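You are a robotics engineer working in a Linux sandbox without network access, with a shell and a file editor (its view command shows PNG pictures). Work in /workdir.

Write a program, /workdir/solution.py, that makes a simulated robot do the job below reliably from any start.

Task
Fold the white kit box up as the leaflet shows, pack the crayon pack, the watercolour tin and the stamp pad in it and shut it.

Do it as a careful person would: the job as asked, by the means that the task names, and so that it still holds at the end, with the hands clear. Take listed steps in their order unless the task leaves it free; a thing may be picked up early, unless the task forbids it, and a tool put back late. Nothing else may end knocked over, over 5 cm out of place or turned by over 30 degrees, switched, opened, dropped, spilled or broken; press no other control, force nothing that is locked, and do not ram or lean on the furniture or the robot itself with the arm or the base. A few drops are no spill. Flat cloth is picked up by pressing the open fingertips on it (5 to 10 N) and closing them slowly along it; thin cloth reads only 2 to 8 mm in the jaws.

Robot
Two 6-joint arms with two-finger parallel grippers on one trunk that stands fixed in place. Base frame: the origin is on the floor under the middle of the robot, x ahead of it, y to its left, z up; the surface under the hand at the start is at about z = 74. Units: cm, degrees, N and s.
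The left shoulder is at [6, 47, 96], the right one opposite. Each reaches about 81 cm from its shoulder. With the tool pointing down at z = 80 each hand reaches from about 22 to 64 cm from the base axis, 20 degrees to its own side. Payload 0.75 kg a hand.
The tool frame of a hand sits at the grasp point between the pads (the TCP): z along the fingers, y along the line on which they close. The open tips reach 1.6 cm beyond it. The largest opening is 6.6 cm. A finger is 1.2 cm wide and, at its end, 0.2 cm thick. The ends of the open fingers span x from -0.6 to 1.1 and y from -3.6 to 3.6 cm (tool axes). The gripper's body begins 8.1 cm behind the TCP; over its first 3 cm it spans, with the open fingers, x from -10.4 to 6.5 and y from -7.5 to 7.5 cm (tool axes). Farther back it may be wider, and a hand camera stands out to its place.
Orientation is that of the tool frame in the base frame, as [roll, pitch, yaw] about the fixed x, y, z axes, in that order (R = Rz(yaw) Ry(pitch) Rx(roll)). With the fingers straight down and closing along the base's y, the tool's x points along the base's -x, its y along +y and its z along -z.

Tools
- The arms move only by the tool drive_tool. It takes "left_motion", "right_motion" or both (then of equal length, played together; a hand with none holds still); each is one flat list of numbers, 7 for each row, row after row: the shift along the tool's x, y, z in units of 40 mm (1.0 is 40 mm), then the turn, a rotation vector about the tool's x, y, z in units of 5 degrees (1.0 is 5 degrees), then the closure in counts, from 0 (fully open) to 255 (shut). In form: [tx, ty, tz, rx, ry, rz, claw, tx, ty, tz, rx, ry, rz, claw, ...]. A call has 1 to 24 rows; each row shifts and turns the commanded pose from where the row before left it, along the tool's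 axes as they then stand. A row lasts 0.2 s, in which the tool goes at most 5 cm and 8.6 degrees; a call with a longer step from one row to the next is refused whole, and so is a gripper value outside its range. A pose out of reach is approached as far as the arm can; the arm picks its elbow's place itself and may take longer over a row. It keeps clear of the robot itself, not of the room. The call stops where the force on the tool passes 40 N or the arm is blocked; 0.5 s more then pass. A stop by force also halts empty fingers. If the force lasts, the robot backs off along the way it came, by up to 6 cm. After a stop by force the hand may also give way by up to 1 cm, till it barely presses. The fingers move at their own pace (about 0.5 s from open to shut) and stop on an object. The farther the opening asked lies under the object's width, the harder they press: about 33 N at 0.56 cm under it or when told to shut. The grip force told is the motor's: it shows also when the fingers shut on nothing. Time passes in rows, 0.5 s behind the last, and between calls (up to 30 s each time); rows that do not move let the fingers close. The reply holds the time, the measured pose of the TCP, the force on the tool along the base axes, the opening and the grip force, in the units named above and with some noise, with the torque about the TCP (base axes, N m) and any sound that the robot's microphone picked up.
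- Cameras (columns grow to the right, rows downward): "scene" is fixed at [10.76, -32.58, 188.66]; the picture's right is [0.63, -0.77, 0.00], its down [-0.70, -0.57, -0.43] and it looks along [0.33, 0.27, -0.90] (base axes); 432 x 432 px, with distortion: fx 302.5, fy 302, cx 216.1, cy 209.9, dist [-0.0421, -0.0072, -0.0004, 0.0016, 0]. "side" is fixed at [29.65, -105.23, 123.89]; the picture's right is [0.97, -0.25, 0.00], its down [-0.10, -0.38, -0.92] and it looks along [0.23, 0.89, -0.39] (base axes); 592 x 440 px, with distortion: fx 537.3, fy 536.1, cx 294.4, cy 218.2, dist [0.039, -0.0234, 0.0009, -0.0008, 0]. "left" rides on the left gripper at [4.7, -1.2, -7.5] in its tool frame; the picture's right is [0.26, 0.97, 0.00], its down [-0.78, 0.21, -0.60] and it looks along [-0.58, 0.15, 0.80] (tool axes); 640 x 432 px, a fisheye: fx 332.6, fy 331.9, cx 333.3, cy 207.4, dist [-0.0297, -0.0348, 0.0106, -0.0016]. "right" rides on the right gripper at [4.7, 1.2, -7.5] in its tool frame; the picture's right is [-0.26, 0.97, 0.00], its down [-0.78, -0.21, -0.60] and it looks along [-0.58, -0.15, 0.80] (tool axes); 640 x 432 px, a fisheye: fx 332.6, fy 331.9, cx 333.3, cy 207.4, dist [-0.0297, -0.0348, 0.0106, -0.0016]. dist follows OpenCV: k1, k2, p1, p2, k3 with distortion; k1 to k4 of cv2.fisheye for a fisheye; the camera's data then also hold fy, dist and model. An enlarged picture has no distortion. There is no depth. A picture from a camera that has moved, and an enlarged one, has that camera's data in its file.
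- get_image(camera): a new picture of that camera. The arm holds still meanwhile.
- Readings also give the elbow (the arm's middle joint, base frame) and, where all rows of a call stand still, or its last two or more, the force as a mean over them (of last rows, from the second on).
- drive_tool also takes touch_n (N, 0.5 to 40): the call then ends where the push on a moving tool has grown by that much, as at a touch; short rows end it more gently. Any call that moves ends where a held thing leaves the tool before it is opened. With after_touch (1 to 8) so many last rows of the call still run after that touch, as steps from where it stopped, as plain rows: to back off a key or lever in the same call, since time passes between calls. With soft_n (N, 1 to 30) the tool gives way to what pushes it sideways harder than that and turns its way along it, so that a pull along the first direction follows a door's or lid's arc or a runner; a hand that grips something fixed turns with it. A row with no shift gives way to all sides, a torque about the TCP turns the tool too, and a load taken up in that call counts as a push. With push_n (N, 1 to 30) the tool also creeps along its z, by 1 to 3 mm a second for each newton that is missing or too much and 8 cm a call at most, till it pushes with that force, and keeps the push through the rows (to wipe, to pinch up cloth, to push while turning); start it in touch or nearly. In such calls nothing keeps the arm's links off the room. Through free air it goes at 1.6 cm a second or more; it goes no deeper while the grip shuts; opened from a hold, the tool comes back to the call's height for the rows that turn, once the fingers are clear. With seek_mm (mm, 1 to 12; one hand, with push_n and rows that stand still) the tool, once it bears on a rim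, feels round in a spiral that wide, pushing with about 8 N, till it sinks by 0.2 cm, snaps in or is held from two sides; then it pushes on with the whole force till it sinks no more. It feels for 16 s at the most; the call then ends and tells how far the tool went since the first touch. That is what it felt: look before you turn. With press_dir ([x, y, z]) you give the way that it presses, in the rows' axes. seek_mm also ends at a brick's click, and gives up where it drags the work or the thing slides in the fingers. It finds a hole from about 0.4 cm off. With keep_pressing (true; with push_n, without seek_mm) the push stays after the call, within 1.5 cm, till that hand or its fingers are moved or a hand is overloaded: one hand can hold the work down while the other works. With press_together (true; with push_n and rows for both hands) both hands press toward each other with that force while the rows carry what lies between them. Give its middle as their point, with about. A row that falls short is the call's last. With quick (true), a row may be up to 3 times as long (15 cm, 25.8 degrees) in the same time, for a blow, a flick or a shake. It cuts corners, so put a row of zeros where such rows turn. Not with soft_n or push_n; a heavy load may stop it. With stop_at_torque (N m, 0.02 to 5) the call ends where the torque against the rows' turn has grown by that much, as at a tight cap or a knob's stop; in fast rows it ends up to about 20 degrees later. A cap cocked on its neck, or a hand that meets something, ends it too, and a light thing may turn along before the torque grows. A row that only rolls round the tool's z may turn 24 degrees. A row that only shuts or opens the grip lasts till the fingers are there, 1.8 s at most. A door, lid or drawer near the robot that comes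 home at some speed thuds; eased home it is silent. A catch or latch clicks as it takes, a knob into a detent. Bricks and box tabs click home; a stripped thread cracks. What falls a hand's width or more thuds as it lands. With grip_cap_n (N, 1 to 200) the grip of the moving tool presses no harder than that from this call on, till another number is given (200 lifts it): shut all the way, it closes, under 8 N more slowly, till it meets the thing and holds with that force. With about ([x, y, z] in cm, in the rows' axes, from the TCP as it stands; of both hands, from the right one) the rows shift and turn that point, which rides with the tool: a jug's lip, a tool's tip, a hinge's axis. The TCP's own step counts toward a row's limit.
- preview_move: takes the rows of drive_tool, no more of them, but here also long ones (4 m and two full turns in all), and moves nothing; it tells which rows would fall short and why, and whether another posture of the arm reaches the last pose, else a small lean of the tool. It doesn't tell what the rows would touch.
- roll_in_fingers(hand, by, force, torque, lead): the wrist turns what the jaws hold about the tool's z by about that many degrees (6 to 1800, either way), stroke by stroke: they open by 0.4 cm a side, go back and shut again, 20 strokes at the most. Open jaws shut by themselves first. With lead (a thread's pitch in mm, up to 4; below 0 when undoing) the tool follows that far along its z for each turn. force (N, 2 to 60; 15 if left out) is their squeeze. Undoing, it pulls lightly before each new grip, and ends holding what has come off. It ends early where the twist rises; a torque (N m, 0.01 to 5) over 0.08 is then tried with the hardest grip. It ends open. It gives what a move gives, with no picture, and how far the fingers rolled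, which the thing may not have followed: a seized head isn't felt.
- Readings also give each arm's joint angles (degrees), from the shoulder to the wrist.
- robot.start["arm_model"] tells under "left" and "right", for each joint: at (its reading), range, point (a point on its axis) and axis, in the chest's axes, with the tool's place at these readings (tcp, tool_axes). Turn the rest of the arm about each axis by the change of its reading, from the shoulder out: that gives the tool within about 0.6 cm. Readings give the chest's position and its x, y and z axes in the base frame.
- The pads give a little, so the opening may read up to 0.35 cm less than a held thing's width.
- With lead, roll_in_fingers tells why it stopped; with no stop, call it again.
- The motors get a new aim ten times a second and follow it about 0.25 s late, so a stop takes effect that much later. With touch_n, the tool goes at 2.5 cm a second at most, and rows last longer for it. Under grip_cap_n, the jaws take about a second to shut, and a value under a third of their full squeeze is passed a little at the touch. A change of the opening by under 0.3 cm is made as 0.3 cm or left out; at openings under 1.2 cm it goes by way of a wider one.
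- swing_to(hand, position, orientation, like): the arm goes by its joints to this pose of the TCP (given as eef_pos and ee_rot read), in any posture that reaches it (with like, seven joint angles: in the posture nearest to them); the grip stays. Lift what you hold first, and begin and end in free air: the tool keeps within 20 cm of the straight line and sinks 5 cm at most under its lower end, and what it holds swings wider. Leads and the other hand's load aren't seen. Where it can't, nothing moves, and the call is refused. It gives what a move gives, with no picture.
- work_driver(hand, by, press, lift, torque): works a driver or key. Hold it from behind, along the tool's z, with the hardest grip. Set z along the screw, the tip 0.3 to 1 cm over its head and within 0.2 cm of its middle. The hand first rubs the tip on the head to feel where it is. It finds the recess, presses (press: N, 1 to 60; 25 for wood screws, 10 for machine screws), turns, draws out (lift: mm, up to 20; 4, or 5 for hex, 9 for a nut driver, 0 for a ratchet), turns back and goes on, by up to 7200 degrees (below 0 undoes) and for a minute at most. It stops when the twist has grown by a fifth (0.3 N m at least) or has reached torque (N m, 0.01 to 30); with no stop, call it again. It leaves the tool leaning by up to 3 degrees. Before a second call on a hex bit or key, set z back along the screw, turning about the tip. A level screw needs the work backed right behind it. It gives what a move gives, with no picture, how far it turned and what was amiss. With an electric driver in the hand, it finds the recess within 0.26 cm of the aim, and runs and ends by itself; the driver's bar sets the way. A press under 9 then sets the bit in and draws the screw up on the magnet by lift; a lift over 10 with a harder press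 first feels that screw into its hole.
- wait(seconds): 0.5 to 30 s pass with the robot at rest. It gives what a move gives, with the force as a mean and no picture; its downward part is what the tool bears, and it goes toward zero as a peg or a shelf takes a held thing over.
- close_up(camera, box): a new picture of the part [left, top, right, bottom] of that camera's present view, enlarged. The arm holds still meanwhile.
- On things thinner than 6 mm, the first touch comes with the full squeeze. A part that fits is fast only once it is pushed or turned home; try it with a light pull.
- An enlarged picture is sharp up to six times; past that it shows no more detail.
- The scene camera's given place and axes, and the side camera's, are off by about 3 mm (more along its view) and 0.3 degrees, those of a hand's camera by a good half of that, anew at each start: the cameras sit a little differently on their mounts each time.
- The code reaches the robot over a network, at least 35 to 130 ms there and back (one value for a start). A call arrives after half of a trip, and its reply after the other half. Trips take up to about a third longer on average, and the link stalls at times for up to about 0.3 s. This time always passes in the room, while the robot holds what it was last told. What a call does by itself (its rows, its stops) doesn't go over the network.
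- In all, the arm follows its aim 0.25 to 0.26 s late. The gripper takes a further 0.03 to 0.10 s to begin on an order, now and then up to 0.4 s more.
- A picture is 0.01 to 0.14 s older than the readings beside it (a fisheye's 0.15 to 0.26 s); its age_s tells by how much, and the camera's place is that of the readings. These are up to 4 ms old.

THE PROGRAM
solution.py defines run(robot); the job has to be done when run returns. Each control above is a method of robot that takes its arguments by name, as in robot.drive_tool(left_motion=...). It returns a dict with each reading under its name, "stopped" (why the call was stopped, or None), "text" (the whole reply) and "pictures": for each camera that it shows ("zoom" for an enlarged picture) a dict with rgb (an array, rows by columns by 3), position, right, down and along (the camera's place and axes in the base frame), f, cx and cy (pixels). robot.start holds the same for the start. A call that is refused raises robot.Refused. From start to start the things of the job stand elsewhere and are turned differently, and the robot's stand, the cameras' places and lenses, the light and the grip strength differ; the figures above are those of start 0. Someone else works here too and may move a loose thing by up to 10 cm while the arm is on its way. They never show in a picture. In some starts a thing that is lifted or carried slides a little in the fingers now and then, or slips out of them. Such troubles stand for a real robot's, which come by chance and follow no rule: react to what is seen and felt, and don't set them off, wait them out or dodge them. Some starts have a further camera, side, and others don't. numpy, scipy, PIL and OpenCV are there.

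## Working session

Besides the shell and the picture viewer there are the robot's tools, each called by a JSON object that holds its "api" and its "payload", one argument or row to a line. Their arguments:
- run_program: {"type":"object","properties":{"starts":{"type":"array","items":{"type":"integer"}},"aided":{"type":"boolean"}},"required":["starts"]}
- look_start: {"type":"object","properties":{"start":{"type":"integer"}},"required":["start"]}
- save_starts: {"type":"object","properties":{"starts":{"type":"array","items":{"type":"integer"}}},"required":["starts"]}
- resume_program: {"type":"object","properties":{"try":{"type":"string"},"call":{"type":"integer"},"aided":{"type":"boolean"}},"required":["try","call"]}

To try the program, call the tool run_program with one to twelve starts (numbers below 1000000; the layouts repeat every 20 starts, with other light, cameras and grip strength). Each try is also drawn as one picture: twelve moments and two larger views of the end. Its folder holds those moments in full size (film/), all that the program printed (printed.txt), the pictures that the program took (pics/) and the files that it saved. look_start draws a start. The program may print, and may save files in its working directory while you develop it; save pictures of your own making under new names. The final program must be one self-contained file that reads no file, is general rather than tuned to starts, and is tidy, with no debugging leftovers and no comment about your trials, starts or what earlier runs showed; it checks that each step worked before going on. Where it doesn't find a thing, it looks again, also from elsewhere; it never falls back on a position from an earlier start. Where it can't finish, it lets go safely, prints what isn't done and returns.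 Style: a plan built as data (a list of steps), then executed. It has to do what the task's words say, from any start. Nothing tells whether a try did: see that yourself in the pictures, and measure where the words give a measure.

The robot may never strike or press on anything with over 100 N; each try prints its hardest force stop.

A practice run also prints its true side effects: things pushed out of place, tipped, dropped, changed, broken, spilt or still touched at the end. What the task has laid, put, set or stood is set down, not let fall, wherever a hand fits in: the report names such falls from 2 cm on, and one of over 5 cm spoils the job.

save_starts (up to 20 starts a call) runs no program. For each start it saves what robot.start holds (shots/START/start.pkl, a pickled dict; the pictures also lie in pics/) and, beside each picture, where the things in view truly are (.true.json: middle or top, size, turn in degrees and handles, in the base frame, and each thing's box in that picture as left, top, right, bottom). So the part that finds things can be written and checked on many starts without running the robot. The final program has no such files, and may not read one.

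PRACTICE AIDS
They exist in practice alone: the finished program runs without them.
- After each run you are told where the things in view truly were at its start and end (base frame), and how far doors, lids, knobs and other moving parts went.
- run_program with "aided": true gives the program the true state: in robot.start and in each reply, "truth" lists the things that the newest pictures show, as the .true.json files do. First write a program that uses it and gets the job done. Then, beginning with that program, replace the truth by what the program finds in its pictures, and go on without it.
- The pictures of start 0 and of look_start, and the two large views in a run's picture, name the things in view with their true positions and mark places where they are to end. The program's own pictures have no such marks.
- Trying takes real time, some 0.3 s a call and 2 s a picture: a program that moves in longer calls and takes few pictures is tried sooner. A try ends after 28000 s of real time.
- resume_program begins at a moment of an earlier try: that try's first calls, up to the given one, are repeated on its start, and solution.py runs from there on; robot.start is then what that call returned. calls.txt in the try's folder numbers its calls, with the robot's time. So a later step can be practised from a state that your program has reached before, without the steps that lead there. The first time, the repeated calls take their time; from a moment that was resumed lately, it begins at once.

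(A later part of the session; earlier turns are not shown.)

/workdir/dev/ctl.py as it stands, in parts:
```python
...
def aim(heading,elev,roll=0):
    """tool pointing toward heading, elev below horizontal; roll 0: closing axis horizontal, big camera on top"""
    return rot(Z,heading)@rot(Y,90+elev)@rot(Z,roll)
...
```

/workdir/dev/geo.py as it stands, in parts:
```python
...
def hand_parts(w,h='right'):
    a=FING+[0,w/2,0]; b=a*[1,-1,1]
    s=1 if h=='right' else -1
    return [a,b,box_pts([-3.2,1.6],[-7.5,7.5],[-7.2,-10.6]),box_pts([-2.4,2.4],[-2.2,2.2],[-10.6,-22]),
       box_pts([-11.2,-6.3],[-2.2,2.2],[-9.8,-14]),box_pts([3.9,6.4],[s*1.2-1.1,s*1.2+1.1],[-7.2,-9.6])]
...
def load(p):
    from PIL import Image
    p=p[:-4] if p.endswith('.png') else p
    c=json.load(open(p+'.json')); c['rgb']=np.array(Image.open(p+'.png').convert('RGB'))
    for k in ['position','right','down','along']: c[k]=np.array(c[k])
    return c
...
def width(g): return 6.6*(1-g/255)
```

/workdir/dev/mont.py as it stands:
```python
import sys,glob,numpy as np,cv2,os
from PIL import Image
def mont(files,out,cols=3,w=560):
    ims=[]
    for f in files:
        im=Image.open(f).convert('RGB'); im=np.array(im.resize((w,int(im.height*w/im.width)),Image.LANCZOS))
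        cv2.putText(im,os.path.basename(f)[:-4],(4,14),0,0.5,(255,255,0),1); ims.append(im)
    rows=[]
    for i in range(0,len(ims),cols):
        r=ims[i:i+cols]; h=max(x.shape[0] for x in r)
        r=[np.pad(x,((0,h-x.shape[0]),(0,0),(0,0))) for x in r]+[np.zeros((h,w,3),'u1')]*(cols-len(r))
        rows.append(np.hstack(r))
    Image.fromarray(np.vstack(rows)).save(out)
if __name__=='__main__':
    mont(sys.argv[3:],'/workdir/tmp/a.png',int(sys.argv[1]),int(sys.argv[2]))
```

```bash
cd /workdir && python3 - <<'EOF'
import sys; sys.path.insert(0,'/workdir/dev')
from ctl import *
rng=np.random.default_rng(0)
def dense(pts,n=6000):
    H=ConvexHull(pts); S=pts[H.simplices]; w=rng.dirichlet([.3]*3,n); return np.einsum('ni,nij->nj',w,S[rng.integers(len(S),size=n)])
for g in (0,100):
  w=width(g); P=np.vstack([dense(p) for p in hand_parts(w,'left')]); off=np.array([0.3,w/2,1.6])
  for hd,el,roll in[(-95,45,-120),(-100,45,-120),(-110,45,-120),(-100,55,-120),(-100,45,-110),(-105,55,-110),(-100,40,-120)]:
    R=aim(hd,el,roll); Q=(P-off)@R.T; n=-R[:,1]
    print(g,hd,el,roll,'pad normal heading',round(np.degrees(np.arctan2(n[1],n[0]))+90),'tilt',round(np.degrees(np.arccos(n[2]))),'reach toward table at depth .8,1.2,1.6:',[round(Q[Q[:,2]<d+.1][:,0].max(),1) for d in(.8,1.2,1.6)])
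EOF
```

```text
0 -95 45 -120 pad normal heading 34 tilt 52 reach toward table at depth .8,1.2,1.6: [np.float64(1.7), np.float64(2.1), np.float64(2.4)]
0 -100 45 -120 pad normal heading 29 tilt 52 reach toward table at depth .8,1.2,1.6: [np.float64(2.0), np.float64(2.6), np.float64(2.9)]
0 -110 45 -120 pad normal heading 19 tilt 52 reach toward table at depth .8,1.2,1.6: [np.float64(2.7), np.float64(3.5), np.float64(3.9)]
0 -100 55 -120 pad normal heading 25 tilt 60 reach toward table at depth .8,1.2,1.6: [np.float64(1.3), np.float64(1.7), np.float64(2.0)]
0 -100 45 -110 pad normal heading 17 tilt 48 reach toward table at depth .8,1.2,1.6: [np.float64(2.1), np.float64(2.7), np.float64(3.2)]
0 -105 55 -110 pad normal heading 9 tilt 57 reach toward table at depth .8,1.2,1.6: [np.float64(1.6), np.float64(2.1), np.float64(2.6)]
0 -100 40 -120 pad normal heading 32 tilt 48 reach toward table at depth .8,1.2,1.6: [np.float64(2.7), np.float64(3.1), np.float64(3.5)]
100 -95 45 -120 pad normal heading 34 tilt 52 reach toward table at depth .8,1.2,1.6: [np.float64(1.6), np.float64(2.1), np.float64(2.4)]
100 -100 45 -120 pad normal heading 29 tilt 52 reach toward table at depth .8,1.2,1.6: [np.float64(2.0), np.float64(2.6), np.float64(2.9)]
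100 -110 45 -120 pad normal heading 19 tilt 52 reach toward table at depth .8,1.2,1.6: [np.float64(2.7), np.float64(3.5), np.float64(4.0)]
100 -100 55 -120 pad normal heading 25 tilt 60 reach toward table at depth .8,1.2,1.6: [np.float64(1.3), np.float64(1.7), np.float64(2.1)]
100 -100 45 -110 pad normal heading 17 tilt 48 reach toward table at depth .8,1.2,1.6: [np.float64(2.2), np.float64(2.8), np.float64(3.2)]
100 -105 55 -110 pad normal heading 9 tilt 57 reach toward table at depth .8,1.2,1.6: [np.float64(1.7), np.float64(2.1), np.float64(2.5)]
100 -100 40 -120 pad normal heading 32 tilt 48 reach toward table at depth .8,1.2,1.6: [np.float64(2.7), np.float64(3.1), np.float64(3.5)]
```

```bash
cd /workdir && ls && cat solution.py && cat dev/ctl.py
```

```text
dev
m.sh
o.sh
pics
runs
shots
solution.py
start0
tmp
import sys; sys.path.insert(0,'/workdir/dev')
from ctl import *
def run(robot): runner(robot,main)
def drag(c,G):
    W=Box(c); RL=aim(-40,75); RR=aim(40,80); a=(0,9,0.3); b=(0,-20,0.3)
    both(c,{'left':at(W(0,9,8),RL,255),'right':at(W(0,-20,8),RR,255)})
    press(c,{'left':(W(*a),RL,TIP),'right':(W(*b),RR,TIP)},lag=1.25)
    c.show('left'); c.show('right'); c.image('scene'); W=Box(c)
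    for i in range(6):
        d={h:(G(*W.loc(c.tip(h)))-c.tip(h))*[1,1,0] for h in('left','right')}
        if max(np.linalg.norm(x) for x in d.values())<0.4: break
        both(c,{h:(c.cmd[h][0]+d[h],c.cmd[h][1]) for h in d},v=1.5); c.image('scene'); W=Box(c); c.angles()
        print('   ',[(W.loc(c.tip(h)),c.r[h+'_force']) for h in d])
    both(c,{h:(c.meas(h)[0]-Z*0.5,c.cmd[h][1]) for h in d})
    both(c,{h:(c.cmd[h][0]+Z*7,c.cmd[h][1]) for h in d}); c.image('scene'); c.angles('dragged')
def main(c):
    drag(c,Pose(37.4,-4,20)); W=Box(c)
    c.go(right=[at([30,-30,92],aim(60,70),0)])
    RL=aim(-110,45,-120); off=np.array([0.3,3.3,1.6])
    def sh(t=''): print(c.n,t,np.round(c.tip('left',off),1),c.r['left_force'],c.r['left_width'])
    E=W(-12.1,13.7,0); print('ear',E)
    c.go(left=[at([28,20,92],RL,0,off),at(E+[0,3,5],RL,0,off)]); sh()
    settle(c,'left',E+[0,2.2,1.5],RL,off,mask=(1,1,0)); sh()
    if not shift(c,'left',[0,0,72.7-c.tip('left',off)[2]],v=0.5,touch_n=8): return
    sh()
    c.image('left')
    shift(c,'left',[0,-4.0,0],v=0.7); sh()
    c.image('left'); c.angles()
    p,R=c.cmd['left']; t=p+R@off
    way=[]
    for f in np.linspace(0,1,7)[1:]:
        g=255*f; way.append(at(t+Z*4.5*f,rot(W.d(1,0,0),-10*f)@RL,g,np.array([0.3,width(g)/2,1.6])))
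    c.go(left=way+way[-1:]*2,grip_cap_n=15); sh('pinched')
    c.image('left'); c.zoom('side',W(-8,0,3),14); c.angles()
    c.go(left=[at(t+[9,0,9],rot(W.d(1,0,0),-25)@RL,255)],v=1.5); sh('carried')
    c.image('left'); c.image('scene'); c.zoom('side',W(-2,0,3),16); c.angles(); panels(c)
import numpy as np, pickle, re, os
from geo import *
TIP=np.array([0.3,0,1.6])
def unit(a): a=np.asarray(a,float); return a/np.linalg.norm(a)
def frame(z,y):
    z=unit(z); y=np.asarray(y,float); y=unit(y-z*(y@z)); return np.column_stack([np.cross(y,z),y,z])
def aim(heading,elev,roll=0):
    """tool pointing toward heading, elev below horizontal; roll 0: closing axis horizontal, big camera on top"""
    return rot(Z,heading)@rot(Y,90+elev)@rot(Z,roll)
LO=np.array([-175,-104,2,-175,-105,-175]); HI=np.array([175,70,178,175,126,175])
def runner(robot,main,state=None):
    import sys,traceback
    c=Ctl(robot,state); old=sys.stdout; sys.stdout=open('out.txt','w')
    try: main(c)
    except Exception: traceback.print_exc(file=sys.stdout)
    finally: c.save(); sys.stdout.close(); sys.stdout=old
class Ctl:
    def __init__(s,robot,state=None):
        s.robot=robot; s.r=robot.start; s.log=[]; s.n=0
        s.cams={k:v for k,v in robot.start.get('pictures',{}).items() if k in('scene','side')}
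        s.cmd={h:s.meas(h) for h in('left','right')}; s.g={'left':0,'right':0}; s.truth={}
        if state:
            d=pickle.load(open(state[0]+'/log.pkl','rb')); e=[x for x in d['log'] if x['n']<=state[1]][-1]
            s.cmd=e['cmd']; s.g=e['g']; s.cams=d['cams']; s.n=state[1]; s.truth=e['truth']; s.log=[x for x in d['log'] if x['n']<=state[1]]
        s.see(robot.start)
    def see(s,r):
        for t in r.get('truth',[]) or []: s.truth[t['name'].replace('white kit box ','')]=t
    def save(s): pickle.dump({'log':s.log,'cams':s.cams},open('log.pkl','wb'))
    def rec(s,r):
        s.n+=1; s.see(r)
        s.log.append({'n':s.n,'cmd':dict(s.cmd),'g':dict(s.g),'truth':dict(s.truth),'r':{k:v for k,v in r.items() if k not in('pictures','truth')}})
    def meas(s,h): return np.array(s.r[h+'_eef_pos']),rpy(s.r[h+'_ee_rot'])
    def q(s,h): return np.array(s.r[h+'_joint angles'])[[0,1,3,4,5,6]]
    def tip(s,h,off=TIP): p,R=s.meas(h); return p+R@off
    def rows(s,h,way,v,w):
        p,R=s.cmd[h]; g=s.g[h]; out=[]
        for k in way:
            p1,R1=np.array(k[0],float),k[1]; g1=k[2] if len(k)>2 and k[2] is not None else g
            rv=Rot.from_matrix(R.T@R1).as_rotvec()
            n=max(1,int(np.ceil(max(np.linalg.norm(p1-p)/v,np.degrees(np.linalg.norm(rv))/w)-1e-6)))
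            for i in range(1,n+1): out.append((p+(p1-p)*i/n,R@Rot.from_rotvec(rv*i/n).as_matrix(),g1))
            p,R,g=p1,R1,g1
        return out
    def go(s,left=None,right=None,v=3.0,w=7.0,**kw):
        P={h:s.rows(h,x,v,w) for h,x in(('left',left),('right',right)) if x}
        n=max(len(x) for x in P.values())
        for h in P: P[h]+=[P[h][-1]]*(n-len(P[h]))
        for it in range(4):
            bad=set()
            for h in P:
                q=s.q(h)
                for i,(p1,R1,g) in enumerate(P[h]):
                    q1=ik(h,p1,R1,q)
                    if q1 is None: break
                    if np.abs(q1-q).max()>20 and i: bad.add(i)
                    q=q1
            if not bad: break
            for h in P:
                for i in sorted(bad,reverse=True):
                    a,b=P[h][i-1],P[h][i]
                    P[h].insert(i,((a[0]+b[0])/2,a[1]@Rot.from_rotvec(Rot.from_matrix(a[1].T@b[1]).as_rotvec()/2).as_matrix(),b[2]))
            n=len(P[h])
        for h in P:
            q=s.q(h)
            for p1,R1,g in P[h]:
                q1=ik(h,p1,R1,q)
                if q1 is None or (q1<LO).any() or (q1>HI).any() or np.abs(q1-q).max()>45: raise RuntimeError(f'path {h} {np.round(p1,1)} {np.round(q)} -> {q1}')
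                q=q1
        st=lambda h,i:(P[h][i][0],P[h][i][1],width(P[h][i][2])) if h in P else (*s.cmd[h],width(s.g[h]))
        cl=min(clearance(st('left',i),st('right',i)) for i in sorted(set(list(range(0,n,2))+[n-1])))
        if cl[0]<1.2: print('  CLOSE',s.n+1,cl)
        for i in range(0,n,24):
            a={}; prev={}
            for h in P:
                p,R=s.cmd[h]; prev[h]=[(p,R,s.g[h])]+P[h][i:i+24]; rows=[]
                for p1,R1,g in P[h][i:i+24]:
                    rows+=list(R.T@(p1-p)/4)+list(Rot.from_matrix(R.T@R1).as_rotvec(degrees=True)/5)+[g]; p,R=p1,R1
                a[h+'_motion']=[float(x) for x in rows]
            r=s.robot.drive_tool(**a,**kw); s.r=r
            for h in P: s.cmd[h]=prev[h][-1][:2]; s.g[h]=prev[h][-1][2]
            if r['stopped']:
                print('  STOP',r['stopped'][:230])
                m=re.search(r'row (\d+)',r['stopped'])
                for h in P:
                    k=min(int(m.group(1)),len(prev[h])-1) if m else len(prev[h])-1
                    a0,a1=prev[h][k-1],prev[h][k]; d=a1[0]-a0[0]; pm=s.meas(h)[0]
                    s.cmd[h]=(a0[0]+d*((pm-a0[0])@d)/(d@d) if d@d>1e-8 else a1[0],a1[1])
            extra=[l for l in r['text'].split('\n') if not re.match(r'(t:|left_|right_|chest|left joints|right joints|stopped|stops so far)',l)]
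            if extra: print('  TXT',' | '.join(extra)[:300])
            s.rec(r)
            if r['stopped']: return False
        return True
    def show(s,h,tag=''):
        p,R=s.meas(h); pc,Rc=s.cmd[h]
        print(f"[{s.n}] {tag} {h[0]} tip {np.round(s.tip(h),2)} err {np.round(p+R@TIP-pc-Rc@TIP,2)} F {s.r[h+'_force']} w {s.r[h+'_width']} q {np.round(s.q(h)).astype(int)}")
    def zoom(s,cam,P,half):
        c=s.cams[cam]; q=project(c,P); z=(np.array(P)-c['position'])@c['along']; h=half*c['f']/z
        H,W=c['rgb'].shape[:2]; hw=h*W/H
        r=s.robot.close_up(camera=cam,box=[int(max(0,q[0]-hw)),int(max(0,q[1]-h)),int(min(W,q[0]+hw)),int(min(H,q[1]+h))]); s.rec(r); return r['pictures']['zoom']
    def image(s,cam):
        r=s.robot.get_image(camera=cam); s.rec(r); return r['pictures'][cam]
    def wait(s,t): s.r=s.robot.wait(seconds=t); s.rec(s.r)
    def angles(s,tag=''):
        r=s.truth; b=r['white kit box']
        print(f'[{s.n}]',s.r['t'],tag,b['centre'],b['yaw'],b['tilt'],{k.replace('right ','N').replace('left ','F'):t['now'] for k,t in r.items() if 'now' in t and abs(t['now'])>0.9})
def at(P,R,g=None,off=TIP): return (np.array(P,float)-R@off,R,g)
np.set_printoptions(suppress=True,linewidth=200)
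def shift(c,h,d,g=None,**kw):
    p,R=c.cmd[h]; return c.go(**{h:[(p+np.array(d,float),R,g)]},**kw)
def settle(c,h,P,R,off=TIP,g=None,mask=(1,1,1),n=3,tol=0.12):
    c.go(**{h:[at(P,R,g,off)]})
    for i in range(n):
        e=(np.array(P)-c.tip(h,off))*mask
        if np.abs(e).max()<tol: break
        shift(c,h,e)
def land(c,h,off=TIP,extra=0.0,step=0.25,fz=7.0):
    """step down till the tip stops following"""
    zs=[c.tip(h,off)[2]]
    for i in range(24):
        shift(c,h,[0,0,-step]); zs.append(c.tip(h,off)[2])
        if zs[-2]-zs[-1]<0.35*step and c.r[h+'_force'][2]>fz: break
    print('  land',h,np.round(np.array(zs)-74,2),c.r[h+'_force'])
    if extra: shift(c,h,[0,0,-extra])
    return zs[-1]
def preview(c,h,way):
    p,R=c.cmd[h]; rows=[]
    for p1,R1,g in c.rows(h,way,30,60):
        rows+=list(R.T@(p1-p)/4)+list(Rot.from_matrix(R.T@R1).as_rotvec(degrees=True)/5)+[g]; p,R=p1,R1
    r=c.robot.preview_move(**{h+'_motion':[float(x) for x in rows]}); c.rec(r); return r['text']
class Box:
    def __init__(s,c):
        b=c.truth['white kit box']; s.th=(b['yaw']+360)%360-180; s.B=rot(Z,s.th); s.o=np.array(b['centre'][:2]+[74.0])
    def __call__(s,u,v,z): return s.o+s.B@np.array([u,v,z],float)
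    def loc(s,P): return np.round((P-s.o)@s.B,2)
    def d(s,u,v,z): return s.B@np.array([u,v,z],float)
def grip_frame(h,z,n,cam=None):
    """tool along z, closing along n; big camera (-x) toward cam"""
    R=frame(z,n)
    if cam is not None and -R[:,0]@cam<0: R=R@rot(Z,180)
    return R
def lowest(h,p,R,g): return round(hand_pts(h,p,R,width(g))[:,2].min()-74,1)
def press(c,tg,lag=1.6):
    """tg: hand -> (point on surface, R, off). Press so that the command lies `lag` under the tip."""
    c.go(**{h:[at(P+Z*2,R,None,o),at(P-Z*0.6,R,None,o)] for h,(P,R,o) in tg.items()},v=1.5)
    for i in range(3):
        d={h:lag-(c.meas(h)[0]-c.cmd[h][0])[2] for h in tg}
        if max(abs(x) for x in d.values())<0.2: break
        c.go(**{h:[(c.cmd[h][0]-Z*d[h],c.cmd[h][1])] for h in tg})
def both(c,tg,n=None,**kw):
    """move hands along straight lines in the same number of rows"""
    n=n or max(int(np.ceil(max(np.linalg.norm(t[0]-c.cmd[h][0])/kw.get('v',3),np.degrees(Rot.from_matrix(c.cmd[h][1].T@t[1]).magnitude())/7))) for h,t in tg.items())
    way={}
    for h,t in tg.items():
        p,R=c.cmd[h]; rv=Rot.from_matrix(R.T@t[1]).as_rotvec()
        way[h]=[(p+(t[0]-p)*i/n,R@Rot.from_rotvec(rv*i/n).as_matrix(),t[2] if len(t)>2 else None) for i in range(1,n+1)]
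    kw['v']=4.9; return c.go(**way,w=8.5,**kw)
class Pose(Box):
    def __init__(s,x,y,th): s.th=th; s.B=rot(Z,th); s.o=np.array([x,y,74.0])
def panels(c):
    for k,t in c.truth.items():
        if 'centre' in t and ('now' in t or k=='white kit box'): print('    ',k,t['centre'],t.get('now'),t.get('axis',t.get('tilt')))
```

```bash
cd /workdir && cat dev/geo.py && cat dev/dry.py && cat m.sh o.sh && ls runs | tail -5
```

```text
import numpy as np, cv2, json
from scipy.spatial.transform import Rotation as Rot
from scipy.spatial import ConvexHull
def rot(axis,deg):
    a=np.asarray(axis,float); return Rot.from_rotvec(a/np.linalg.norm(a)*np.radians(deg)).as_matrix()
X,Y,Z=np.eye(3)
def rpy(r): return Rot.from_euler('xyz',r,degrees=True).as_matrix()
SH={'left':np.array([6,47,96.]),'right':np.array([6,-47,96.])}
L1,OFF,L2,L3=30.594,11.31,30.0,20.0
def fk(h,q):
    s=1 if h=='right' else -1
    q1,q2,q4,q5,q6,q7=q
    R=rot(Z,s*q1); e=SH[h]+R@rot(Y,q2+OFF)@Z*L1
    R=R@rot(Y,q2+q4); w=e+R@Z*L2
    R=R@rot(Z,s*q5)@rot(Y,q6)@rot(Z,s*q7)
    return w+R@Z*L3,R,e,w
def ik(h,p,R,near=None):
    s=1 if h=='right' else -1
    w=p-R[:,2]*L3-SH[h]; hd=np.degrees(np.arctan2(w[1],w[0])); r=np.hypot(w[0],w[1]); d=np.linalg.norm(w)
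    c=(d*d-L1*L1-L2*L2)/(2*L1*L2)
    if c>1: return None
    b=np.arccos(c); a=np.arctan2(r,w[2])-np.arctan2(L2*np.sin(b),L1+L2*np.cos(b))
    q2=np.degrees(a)-OFF; q4=np.degrees(b)+OFF
    M=(rot(Z,hd)@rot(Y,q2+q4)).T@R
    q6=np.degrees(np.arccos(np.clip(M[2,2],-1,1))); q5=np.degrees(np.arctan2(M[1,2],M[0,2])); q7=np.degrees(np.arctan2(M[2,1],-M[2,0]))
    wrap=lambda a:(a+180)%360-180
    sols=[np.array([s*hd,q2,q4,s*q5,q6,s*q7]),np.array([s*hd,q2,q4,wrap(s*q5+180),-q6,wrap(s*q7+180)])]
    if near is None: return sols[0]
    return min(sols,key=lambda q:np.abs(q-near).sum())
def box_pts(x,y,z): return np.array([[a,b,c] for a in x for b in y for c in z],float)
FING=np.array([[-0.2,0,1.6],[0.85,0,1.6],[-0.2,0.2,1.6],[0.85,0.2,1.6],
  [-2.6,0,-3.2],[-2.6,1.9,-3.2],[1.9,0,-3.2],[1.9,1.9,-3.2],
  [3.1,0.4,-5.0],[3.1,2.7,-5.0],[-3.7,0,-6.5],[-3.7,2.7,-6.5],[3.1,0.4,-6.5],[3.1,2.7,-6.5],
  [-3.7,0,-8.2],[-3.7,2.7,-8.2],[1.5,0,-8.2],[1.5,2.7,-8.2]])
def hand_parts(w,h='right'):
    a=FING+[0,w/2,0]; b=a*[1,-1,1]
    s=1 if h=='right' else -1
    return [a,b,box_pts([-3.2,1.6],[-7.5,7.5],[-7.2,-10.6]),box_pts([-2.4,2.4],[-2.2,2.2],[-10.6,-22]),
       box_pts([-11.2,-6.3],[-2.2,2.2],[-9.8,-14]),box_pts([3.9,6.4],[s*1.2-1.1,s*1.2+1.1],[-7.2,-9.6])]
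def project(c,P):
    d=np.array(P,float)-np.array(c['position'])
    x=d@np.array(c['right']);y=d@np.array(c['down']);z=d@np.array(c['along'])
    k=c.get('dist'); f=c['f']; fy=c.get('fy',f)
    if k is None: a,b=x/z,y/z
    elif c['model']=='fisheye':
        r=np.hypot(x,y)+1e-9; t=np.arctan2(r,z); td=t*(1+k[0]*t**2+k[1]*t**4+k[2]*t**6+k[3]*t**8); a,b=x/r*td,y/r*td
    else:
        x,y=x/z,y/z; r2=x*x+y*y; g=1+k[0]*r2+k[1]*r2**2+k[4]*r2**3
        a=x*g+2*k[2]*x*y+k[3]*(r2+2*x*x); b=y*g+k[2]*(r2+2*y*y)+2*k[3]*x*y
    return np.stack([a*f+c['cx'],b*fy+c['cy']],-1)
def load(p):
    from PIL import Image
    p=p[:-4] if p.endswith('.png') else p
    c=json.load(open(p+'.json')); c['rgb']=np.array(Image.open(p+'.png').convert('RGB'))
    for k in ['position','right','down','along']: c[k]=np.array(c[k])
    return c
_H={}
def hull(pts):
    H=ConvexHull(pts); E=set()
    for s in H.simplices:
        for i in range(3): E.add(tuple(sorted((s[i],s[(i+1)%3]))))
    S=[pts[a]+(pts[b]-pts[a])*t for a,b in E for t in np.linspace(0,1,max(2,int(np.linalg.norm(pts[a]-pts[b])/0.7)+1))]
    return np.unique(np.round(H.equations,5),axis=0),np.unique(np.round(S,2),axis=0)
def hand_hulls(w,h):
    k=(round(w,1),h)
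    if k not in _H: _H[k]=[hull(p) for p in hand_parts(k[0],h)]
    return _H[k]
PARTS=['f+','f-','body','wrist','d405','cam']
def pts_to_hand(P,h,p,R,w):
    L=(P-p)@R; return [float((L@E[:,:3].T+E[:,3]).max(1).min()) for E,S in hand_hulls(w,h)]
def hand_pts(h,p,R,w): return np.vstack([S for E,S in hand_hulls(w,h)])@R.T+p
def clearance(L,Rr):
    a=pts_to_hand(hand_pts('right',*Rr),'left',*L); b=pts_to_hand(hand_pts('left',*L),'right',*Rr)
    return round(min(min(a),min(b)),1),PARTS[int(np.argmin(a))],PARTS[int(np.argmin(b))]
def width(g): return 6.6*(1-g/255)
"""offline dry run of solution.py: python3 dev/dry.py START | RUNDIR CALL"""
import sys,os,pickle,json,importlib.util
sys.path.insert(0,'/workdir/dev'); from ctl import *
class Fake:
    class Refused(Exception): pass
    def __init__(s):
        if len(sys.argv)>2:
            d=pickle.load(open(sys.argv[1]+'/log.pkl','rb')); e=[x for x in d['log'] if x['n']<=int(sys.argv[2])][-1]
            s.start=dict([x for x in d['log'] if x['n']<=int(sys.argv[2]) and 'left_eef_pos' in x['r']][-1]['r']); s.start['pictures']=d['cams']; s.cmd=dict(e['cmd'])
        else:
            s.start=pickle.load(open(f'/workdir/shots/{sys.argv[1]}/start.pkl','rb'))
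            s.start['truth']=json.load(open(f'/workdir/shots/{sys.argv[1]}/pics/000_scene.true.json'))['things']
            s.cmd={h:(np.array(s.start[h+'_eef_pos']),rpy(s.start[h+'_ee_rot'])) for h in('left','right')}
        s.r={k:v for k,v in s.start.items() if k!='truth'}; s.r['text']=''; s.r['stopped']=None
    def drive_tool(s,**k):
        r=dict(s.r)
        for h in('left','right'):
            if h+'_motion' not in k: continue
            p,R=s.cmd[h]; q=np.array(r[h+'_joint angles'])[[0,1,3,4,5,6]]
            for row in np.reshape(k[h+'_motion'],(-1,7)):
                assert np.linalg.norm(row[:3])<=1.25 and np.linalg.norm(row[3:6])<=1.72,row
                p=p+R@row[:3]*4; R=R@Rot.from_rotvec(row[3:6]*5,degrees=True).as_matrix(); q=ik(h,p,R,q); g=row[6]
            s.cmd[h]=(p,R); low=hand_pts(h,p,R,width(g))[:,2].min(); up=max(0,74.2-low)
            r[h+'_eef_pos']=list(p+Z*up); r[h+'_ee_rot']=list(Rot.from_matrix(R).as_euler('xyz',degrees=True)); r[h+'_force']=[0,0,10*(up>0)]
            r[h+'_joint angles']=list(np.insert(q,2,0)); r[h+'_width']=width(g)
        s.r=r; return r
    def close_up(s,**k): return {'pictures':{'zoom':None}}
    def get_image(s,camera): return {'pictures':{camera:None}}
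    def wait(s,**k): return s.r
f=Fake(); spec=importlib.util.spec_from_file_location('sol','/workdir/solution.py'); m=importlib.util.module_from_spec(spec); spec.loader.exec_module(m)
os.chdir('/workdir/tmp'); m.run(f)
t=open('out.txt').read()
print(t if os.environ.get('V') else '\n'.join(l[:200] for l in t.split('\n') if re.search('CLOSE|Error|solution.py',l)) or 'dry ok')
#!/bin/bash
# montage of the newest run: m.sh cols width [sed range]
rm -f /workdir/tmp/a.png
d=$(ls -d /workdir/runs/*/ | tail -1)
python3 /workdir/dev/mont.py $1 $2 $(ls $d/pics/*.png | grep -v /000_ | sed -n "${3:-1,\$}p")
#!/bin/bash
d=$(ls -d /workdir/runs/*/ | tail -1); echo $d; cat $d/out.txt
027_start4
028_start4
029_start0
030_start0
031_start0
```

View /workdir/start0/pics/000_scene.png

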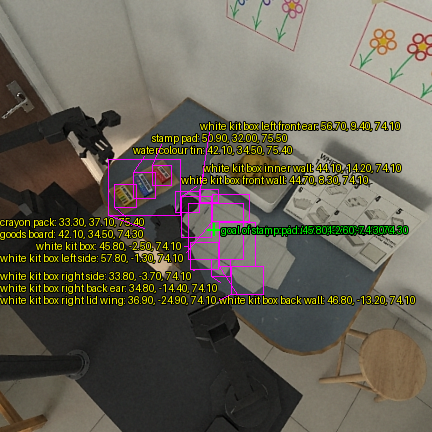

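View /workdir/start0/pics/000_side.png

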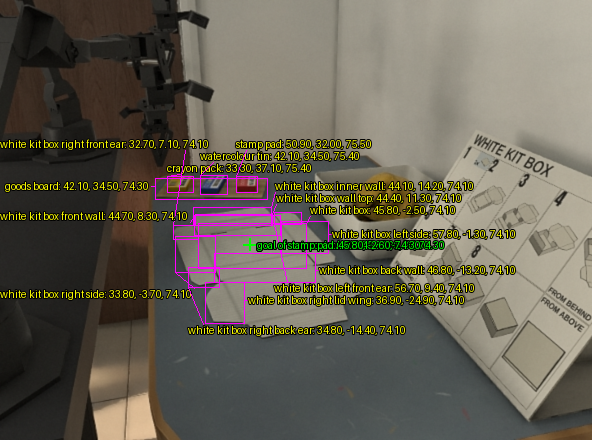

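```bash
cd /workdir && ls runs/012*/ runs/012*/pics; cat runs/012*/solution.py; cat runs/012*/out.txt runs/012*/printed.txt | cut -c1-220
```

```text
runs/012_start0/:
calls.txt
film
film.png
log.pkl
out.txt
pics
printed.txt
solution.py

runs/012_start0/pics:
000_left.json
000_left.png
000_right.json
000_right.png
000_scene.json
000_scene.png
000_side.json
000_side.png
020_zoom.json
020_zoom.png
022_zoom.json
022_zoom.png
024_zoom.json
024_zoom.png
026_zoom.json
026_zoom.png
029_zoom.json
029_zoom.png
031_zoom.json
031_zoom.png
033_zoom.json
033_zoom.png
035_zoom.json
035_zoom.png
037_zoom.json
037_zoom.png
import sys; sys.path.insert(0,'/workdir/dev')
from ctl import *
def run(robot): runner(robot,main)
def main(c):
    W=Box(c); th=W.th
    RR=aim(th,76,-90)
    off=np.array([0.3,3.3*np.sign(-RR[2,1]),1.6])
    c.go(right=[at(W(-16,-2,10),RR,0,off)])
    RL=aim(-45,45)
    c.go(left=[at(W(12.5,1,10),RL,255),at(W(12.5,1,1.5),RL,255)])
    land(c,'left',extra=2.0); c.show('left')
    def sh(): print(c.n,W.loc(c.tip('right',off)),c.r['right_force'])
    c.go(right=[at(W(-15.3,0,0.8),RR,0,off)]); land(c,'right',off); sh()
    c.zoom('side',W(-12,0,3),6)
    for du,dz in ((1,0),(1,0),(0.5,0.5),(0.3,0.5),(0.3,0.5),(0.3,0.4),(0.3,0.4),(0.3,0.6)):
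        shift(c,'right',W.d(du,0,dz),v=0.4); sh()
        c.zoom('side',W(-12,0,3),6); c.angles()
  land left [1.28 1.07 0.96 0.97 0.96] [-10.5, 8.4, 7.1]
[7]  l tip [58.89 -0.75 74.94] err [ 0.76 -0.55  2.44] F [-7.1, 5.3, 14.9] w 0.0 q [ 41  63  56   9  15 -11]
  land right [ 1.48  1.27  1.09  0.78  0.58  0.29  0.14 -0.01 -0.02] [-4.5, -6.5, 10.1]
16 [-15.14   0.31  -0.02] [-4.5, -6.5, 10.1]
18 [-14.91   0.5   -0.01] [-12.5, -14.7, 13.9]
[19]  [46.2, -2.8, 74.1] -175.0 0 {}
20 [-14.27   0.84  -0.  ] [-14.8, -13.4, 13.1]
[21]  [46.2, -2.8, 74.2] -175.0 0 {}
22 [-14.03   0.93  -0.01] [-12.6, -9.6, 6.1]
[23]  [46.5, -2.7, 74.2] -175.0 0 {}
24 [-13.47   0.61   0.06] [-11.3, -9.3, 1.8]
[25]  [47.1, -2.8, 74.2] -175.0 0 {}
26 [-13.15   0.62   0.36] [-10.0, -8.8, 0.7]
[27]  [47.4, -2.8, 74.3] -175.0 1 {'Fside': 1}
28 [-12.88   0.5    0.62] [-9.3, -7.9, 0.1]
[29]  [47.7, -2.8, 74.4] -175.0 1 {'Fside': 2}
30 [-12.65   0.48   0.86] [-8.5, -6.8, -0.9]
[31]  [47.9, -2.8, 74.5] -175.0 2 {'Fside': 2}
32 [-12.4    0.32   1.17] [-8.1, -5.6, -1.8]
[33]  [48.2, -2.8, 74.6] -174.0 3 {'back wall': 1, 'Fside': 3}
```

```bash
cd /workdir && cat runs/031*/out.txt | cut -c1-220; cat runs/031*/calls.txt | cut -c1-100 | tail -40
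```

```text
[3]  l tip [45.29  6.36 74.59] err [ 0.43 -0.09  1.23] F [-5.2, 6.3, 13.3] w 0.0 q [47 47 76 -3 41  9]
[3]  r tip [ 48.11 -21.91  74.39] err [0.22 0.48 1.21] F [-4.2, -3.1, 12.6] w 0.0 q [ 30  38  94   4  37 -13]
[6] 8.1  [40.4, -3.4, 74.2] -167.0 0 {}
    [(array([-1.99,  8.84,  0.58]), [11.3, -3.4, 13.3]), (array([  0.45, -19.47,   0.43]), [9.7, 1.5, 12.2])]
[8] 9.3  [38.2, -3.7, 74.2] -163.0 0 {}
    [(array([-3.28,  8.68,  0.6 ]), [10.8, -0.6, 13.3]), (array([  0.43, -19.47,   0.41]), [7.3, -0.8, 12.9])]
[10] 10.2  [37.8, -3.8, 74.2] -161.0 0 {}
    [(array([-3.88,  8.58,  0.56]), [9.2, -0.2, 12.7]), (array([  0.13, -19.45,   0.4 ]), [-2.5, -3.7, 13.9])]
[12] 11.0  [37.7, -3.8, 74.2] -161.0 0 {}
    [(array([-4.42,  8.45,  0.58]), [11.2, -1.0, 11.9]), (array([  0.21, -19.45,   0.41]), [3.1, -3.0, 14.4])]
[14] 11.9  [37.5, -3.8, 74.2] -161.0 0 {}
    [(array([-4.76,  8.35,  0.57]), [6.8, 6.6, 12.9]), (array([  0.39, -19.48,   0.41]), [0.7, -1.1, 13.9])]
[17] 13.9 dragged [37.5, -3.5, 74.2] -161.0 0 {}
ear [21.59894152  5.51422982 74.        ]
19  [21.6  8.9 79.2] [-3.9, 4.9, 2.0] 6.57
21  [21.6  7.7 75.6] [-3.1, 6.2, 2.9] 6.57
  STOP stopped in row 6 (left hand): the force on the tool changed by as much as was asked; the commanded pose now lies on the row's line, as far along as the tool got
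1 3.2 s drive_tool
2 5.0 s drive_tool
3 5.8 s drive_tool
4 5.9 s get_image
5 8.1 s drive_tool
6 8.1 s get_image
7 9.3 s drive_tool
8 9.4 s get_image
9 10.2 s drive_tool
10 10.2 s get_image
11 11.0 s drive_tool
12 11.1 s get_image
13 11.9 s drive_tool
14 12.0 s get_image
15 12.8 s drive_tool
16 13.9 s drive_tool
17 14.0 s get_image
18 16.0 s drive_tool
19 20.0 s drive_tool
20 21.0 s drive_tool
21 21.8 s drive_tool
22 23.7 s drive_tool
```

```bash
cd /workdir && ls dev tmp; python3 - <<'E'
import json
t=json.load(open('shots/0/pics/000_scene.true.json'))
for x in t['things']:
    if 'kit box' in x['name'] or 'goal' in x['name']: print({k:v for k,v in x.items() if k!='box'})
print([k for k in t])
E
```

```text
dev:
__pycache__
ctl.py
dry.py
fitk.py
geo.py
lib0.py
mont.py
rect.py

tmp:
a.png
b.png
log.pkl
out.txt
scenes0.png
scenes1.png
{'name': 'white kit box', 'centre': [45.8, -2.5, 74.1], 'size': [18.8, 16.3, 0.3], 'yaw': -174.0, 'tilt': 0, 'foot_top_z': [74.0, 74.3]}
{'name': 'white kit box inside', 'top': [45.8, -2.6, 74.3], 'size': [16.1, 12.6], 'yaw': -174.0}
{'name': 'white kit box right side', 'centre': [33.8, -3.7, 74.1], 'moves': 'turns', 'axis': [-0.1, 1.0, 0.0], 'pivot': [36.4, -3.4, 74.1], 'now': 0.0, 'shut_open': [90.0, 0.0]}
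{'name': 'white kit box right front ear', 'centre': [32.7, 7.1, 74.1], 'handles': [[32.9, 9.3, 74.1]], 'moves': 'turns', 'axis': [1.0, 0.1, 0.0], 'pivot': [32.9, 4.1, 74.1], 'now': -0.0, 'shut_open': [90.0, 0.0]}
{'name': 'white kit box right back ear', 'centre': [34.8, -14.4, 74.1], 'handles': [[35.5, -16.6, 74.1]], 'moves': 'turns', 'axis': [-1.0, -0.1, 0.0], 'pivot': [34.5, -11.4, 74.1], 'now': 0.0, 'shut_open': [90.0, 0.0]}
{'name': 'white kit box front wall', 'centre': [44.7, 8.3, 74.1], 'moves': 'turns', 'axis': [1.0, 0.1, 0.0], 'pivot': [45.0, 5.7, 74.1], 'now': -0.0, 'shut_open': [90.0, 0.0]}
{'name': 'white kit box wall top', 'centre': [44.4, 11.3, 74.1], 'moves': 'turns', 'axis': [1.0, 0.1, 0.0], 'pivot': [44.4, 10.9, 74.1], 'now': -0.0, 'shut_open': [90.0, 0.0]}
{'name': 'white kit box inner wall', 'centre': [44.1, 14.2, 74.1], 'handles': [[43.9, 16.0, 74.1]], 'moves': 'turns', 'axis': [1.0, 0.1, 0.0], 'pivot': [44.4, 11.6, 74.1], 'now': -0.0, 'shut_open': [90.0, 0.0]}
{'name': 'white kit box back wall', 'centre': [46.8, -13.2, 74.1], 'moves': 'turns', 'axis': [-1.0, -0.1, 0.0], 'pivot': [46.6, -10.6, 74.1], 'now': -0.0, 'shut_open': [90.0, 0.0]}
{'name': 'white kit box right lid wing', 'centre': [36.9, -24.9, 74.1], 'handles': [[35.4, -26.3, 74.1]], 'moves': 'turns', 'axis': [-0.1, 1.0, 0.0], 'pivot': [39.0, -24.4, 74.1], 'now': 0.0, 'shut_open': [90.0, 0.0]}
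{'name': 'white kit box left side', 'centre': [57.8, -1.3, 74.1], 'moves': 'turns', 'axis': [0.1, -1.0, 0.0], 'pivot': [55.1, -1.5, 74.1], 'now': 0.0, 'shut_open': [90.0, 0.0]}
{'name': 'white kit box left front ear', 'centre': [56.7, 9.4, 74.1], 'handles': [[55.4, 11.6, 74.1]], 'moves': 'turns', 'axis': [1.0, 0.1, 0.0], 'pivot': [57.1, 6.5, 74.1], 'now': -0.0, 'shut_open': [90.0, 0.0]}
['time_s', 'things']
```

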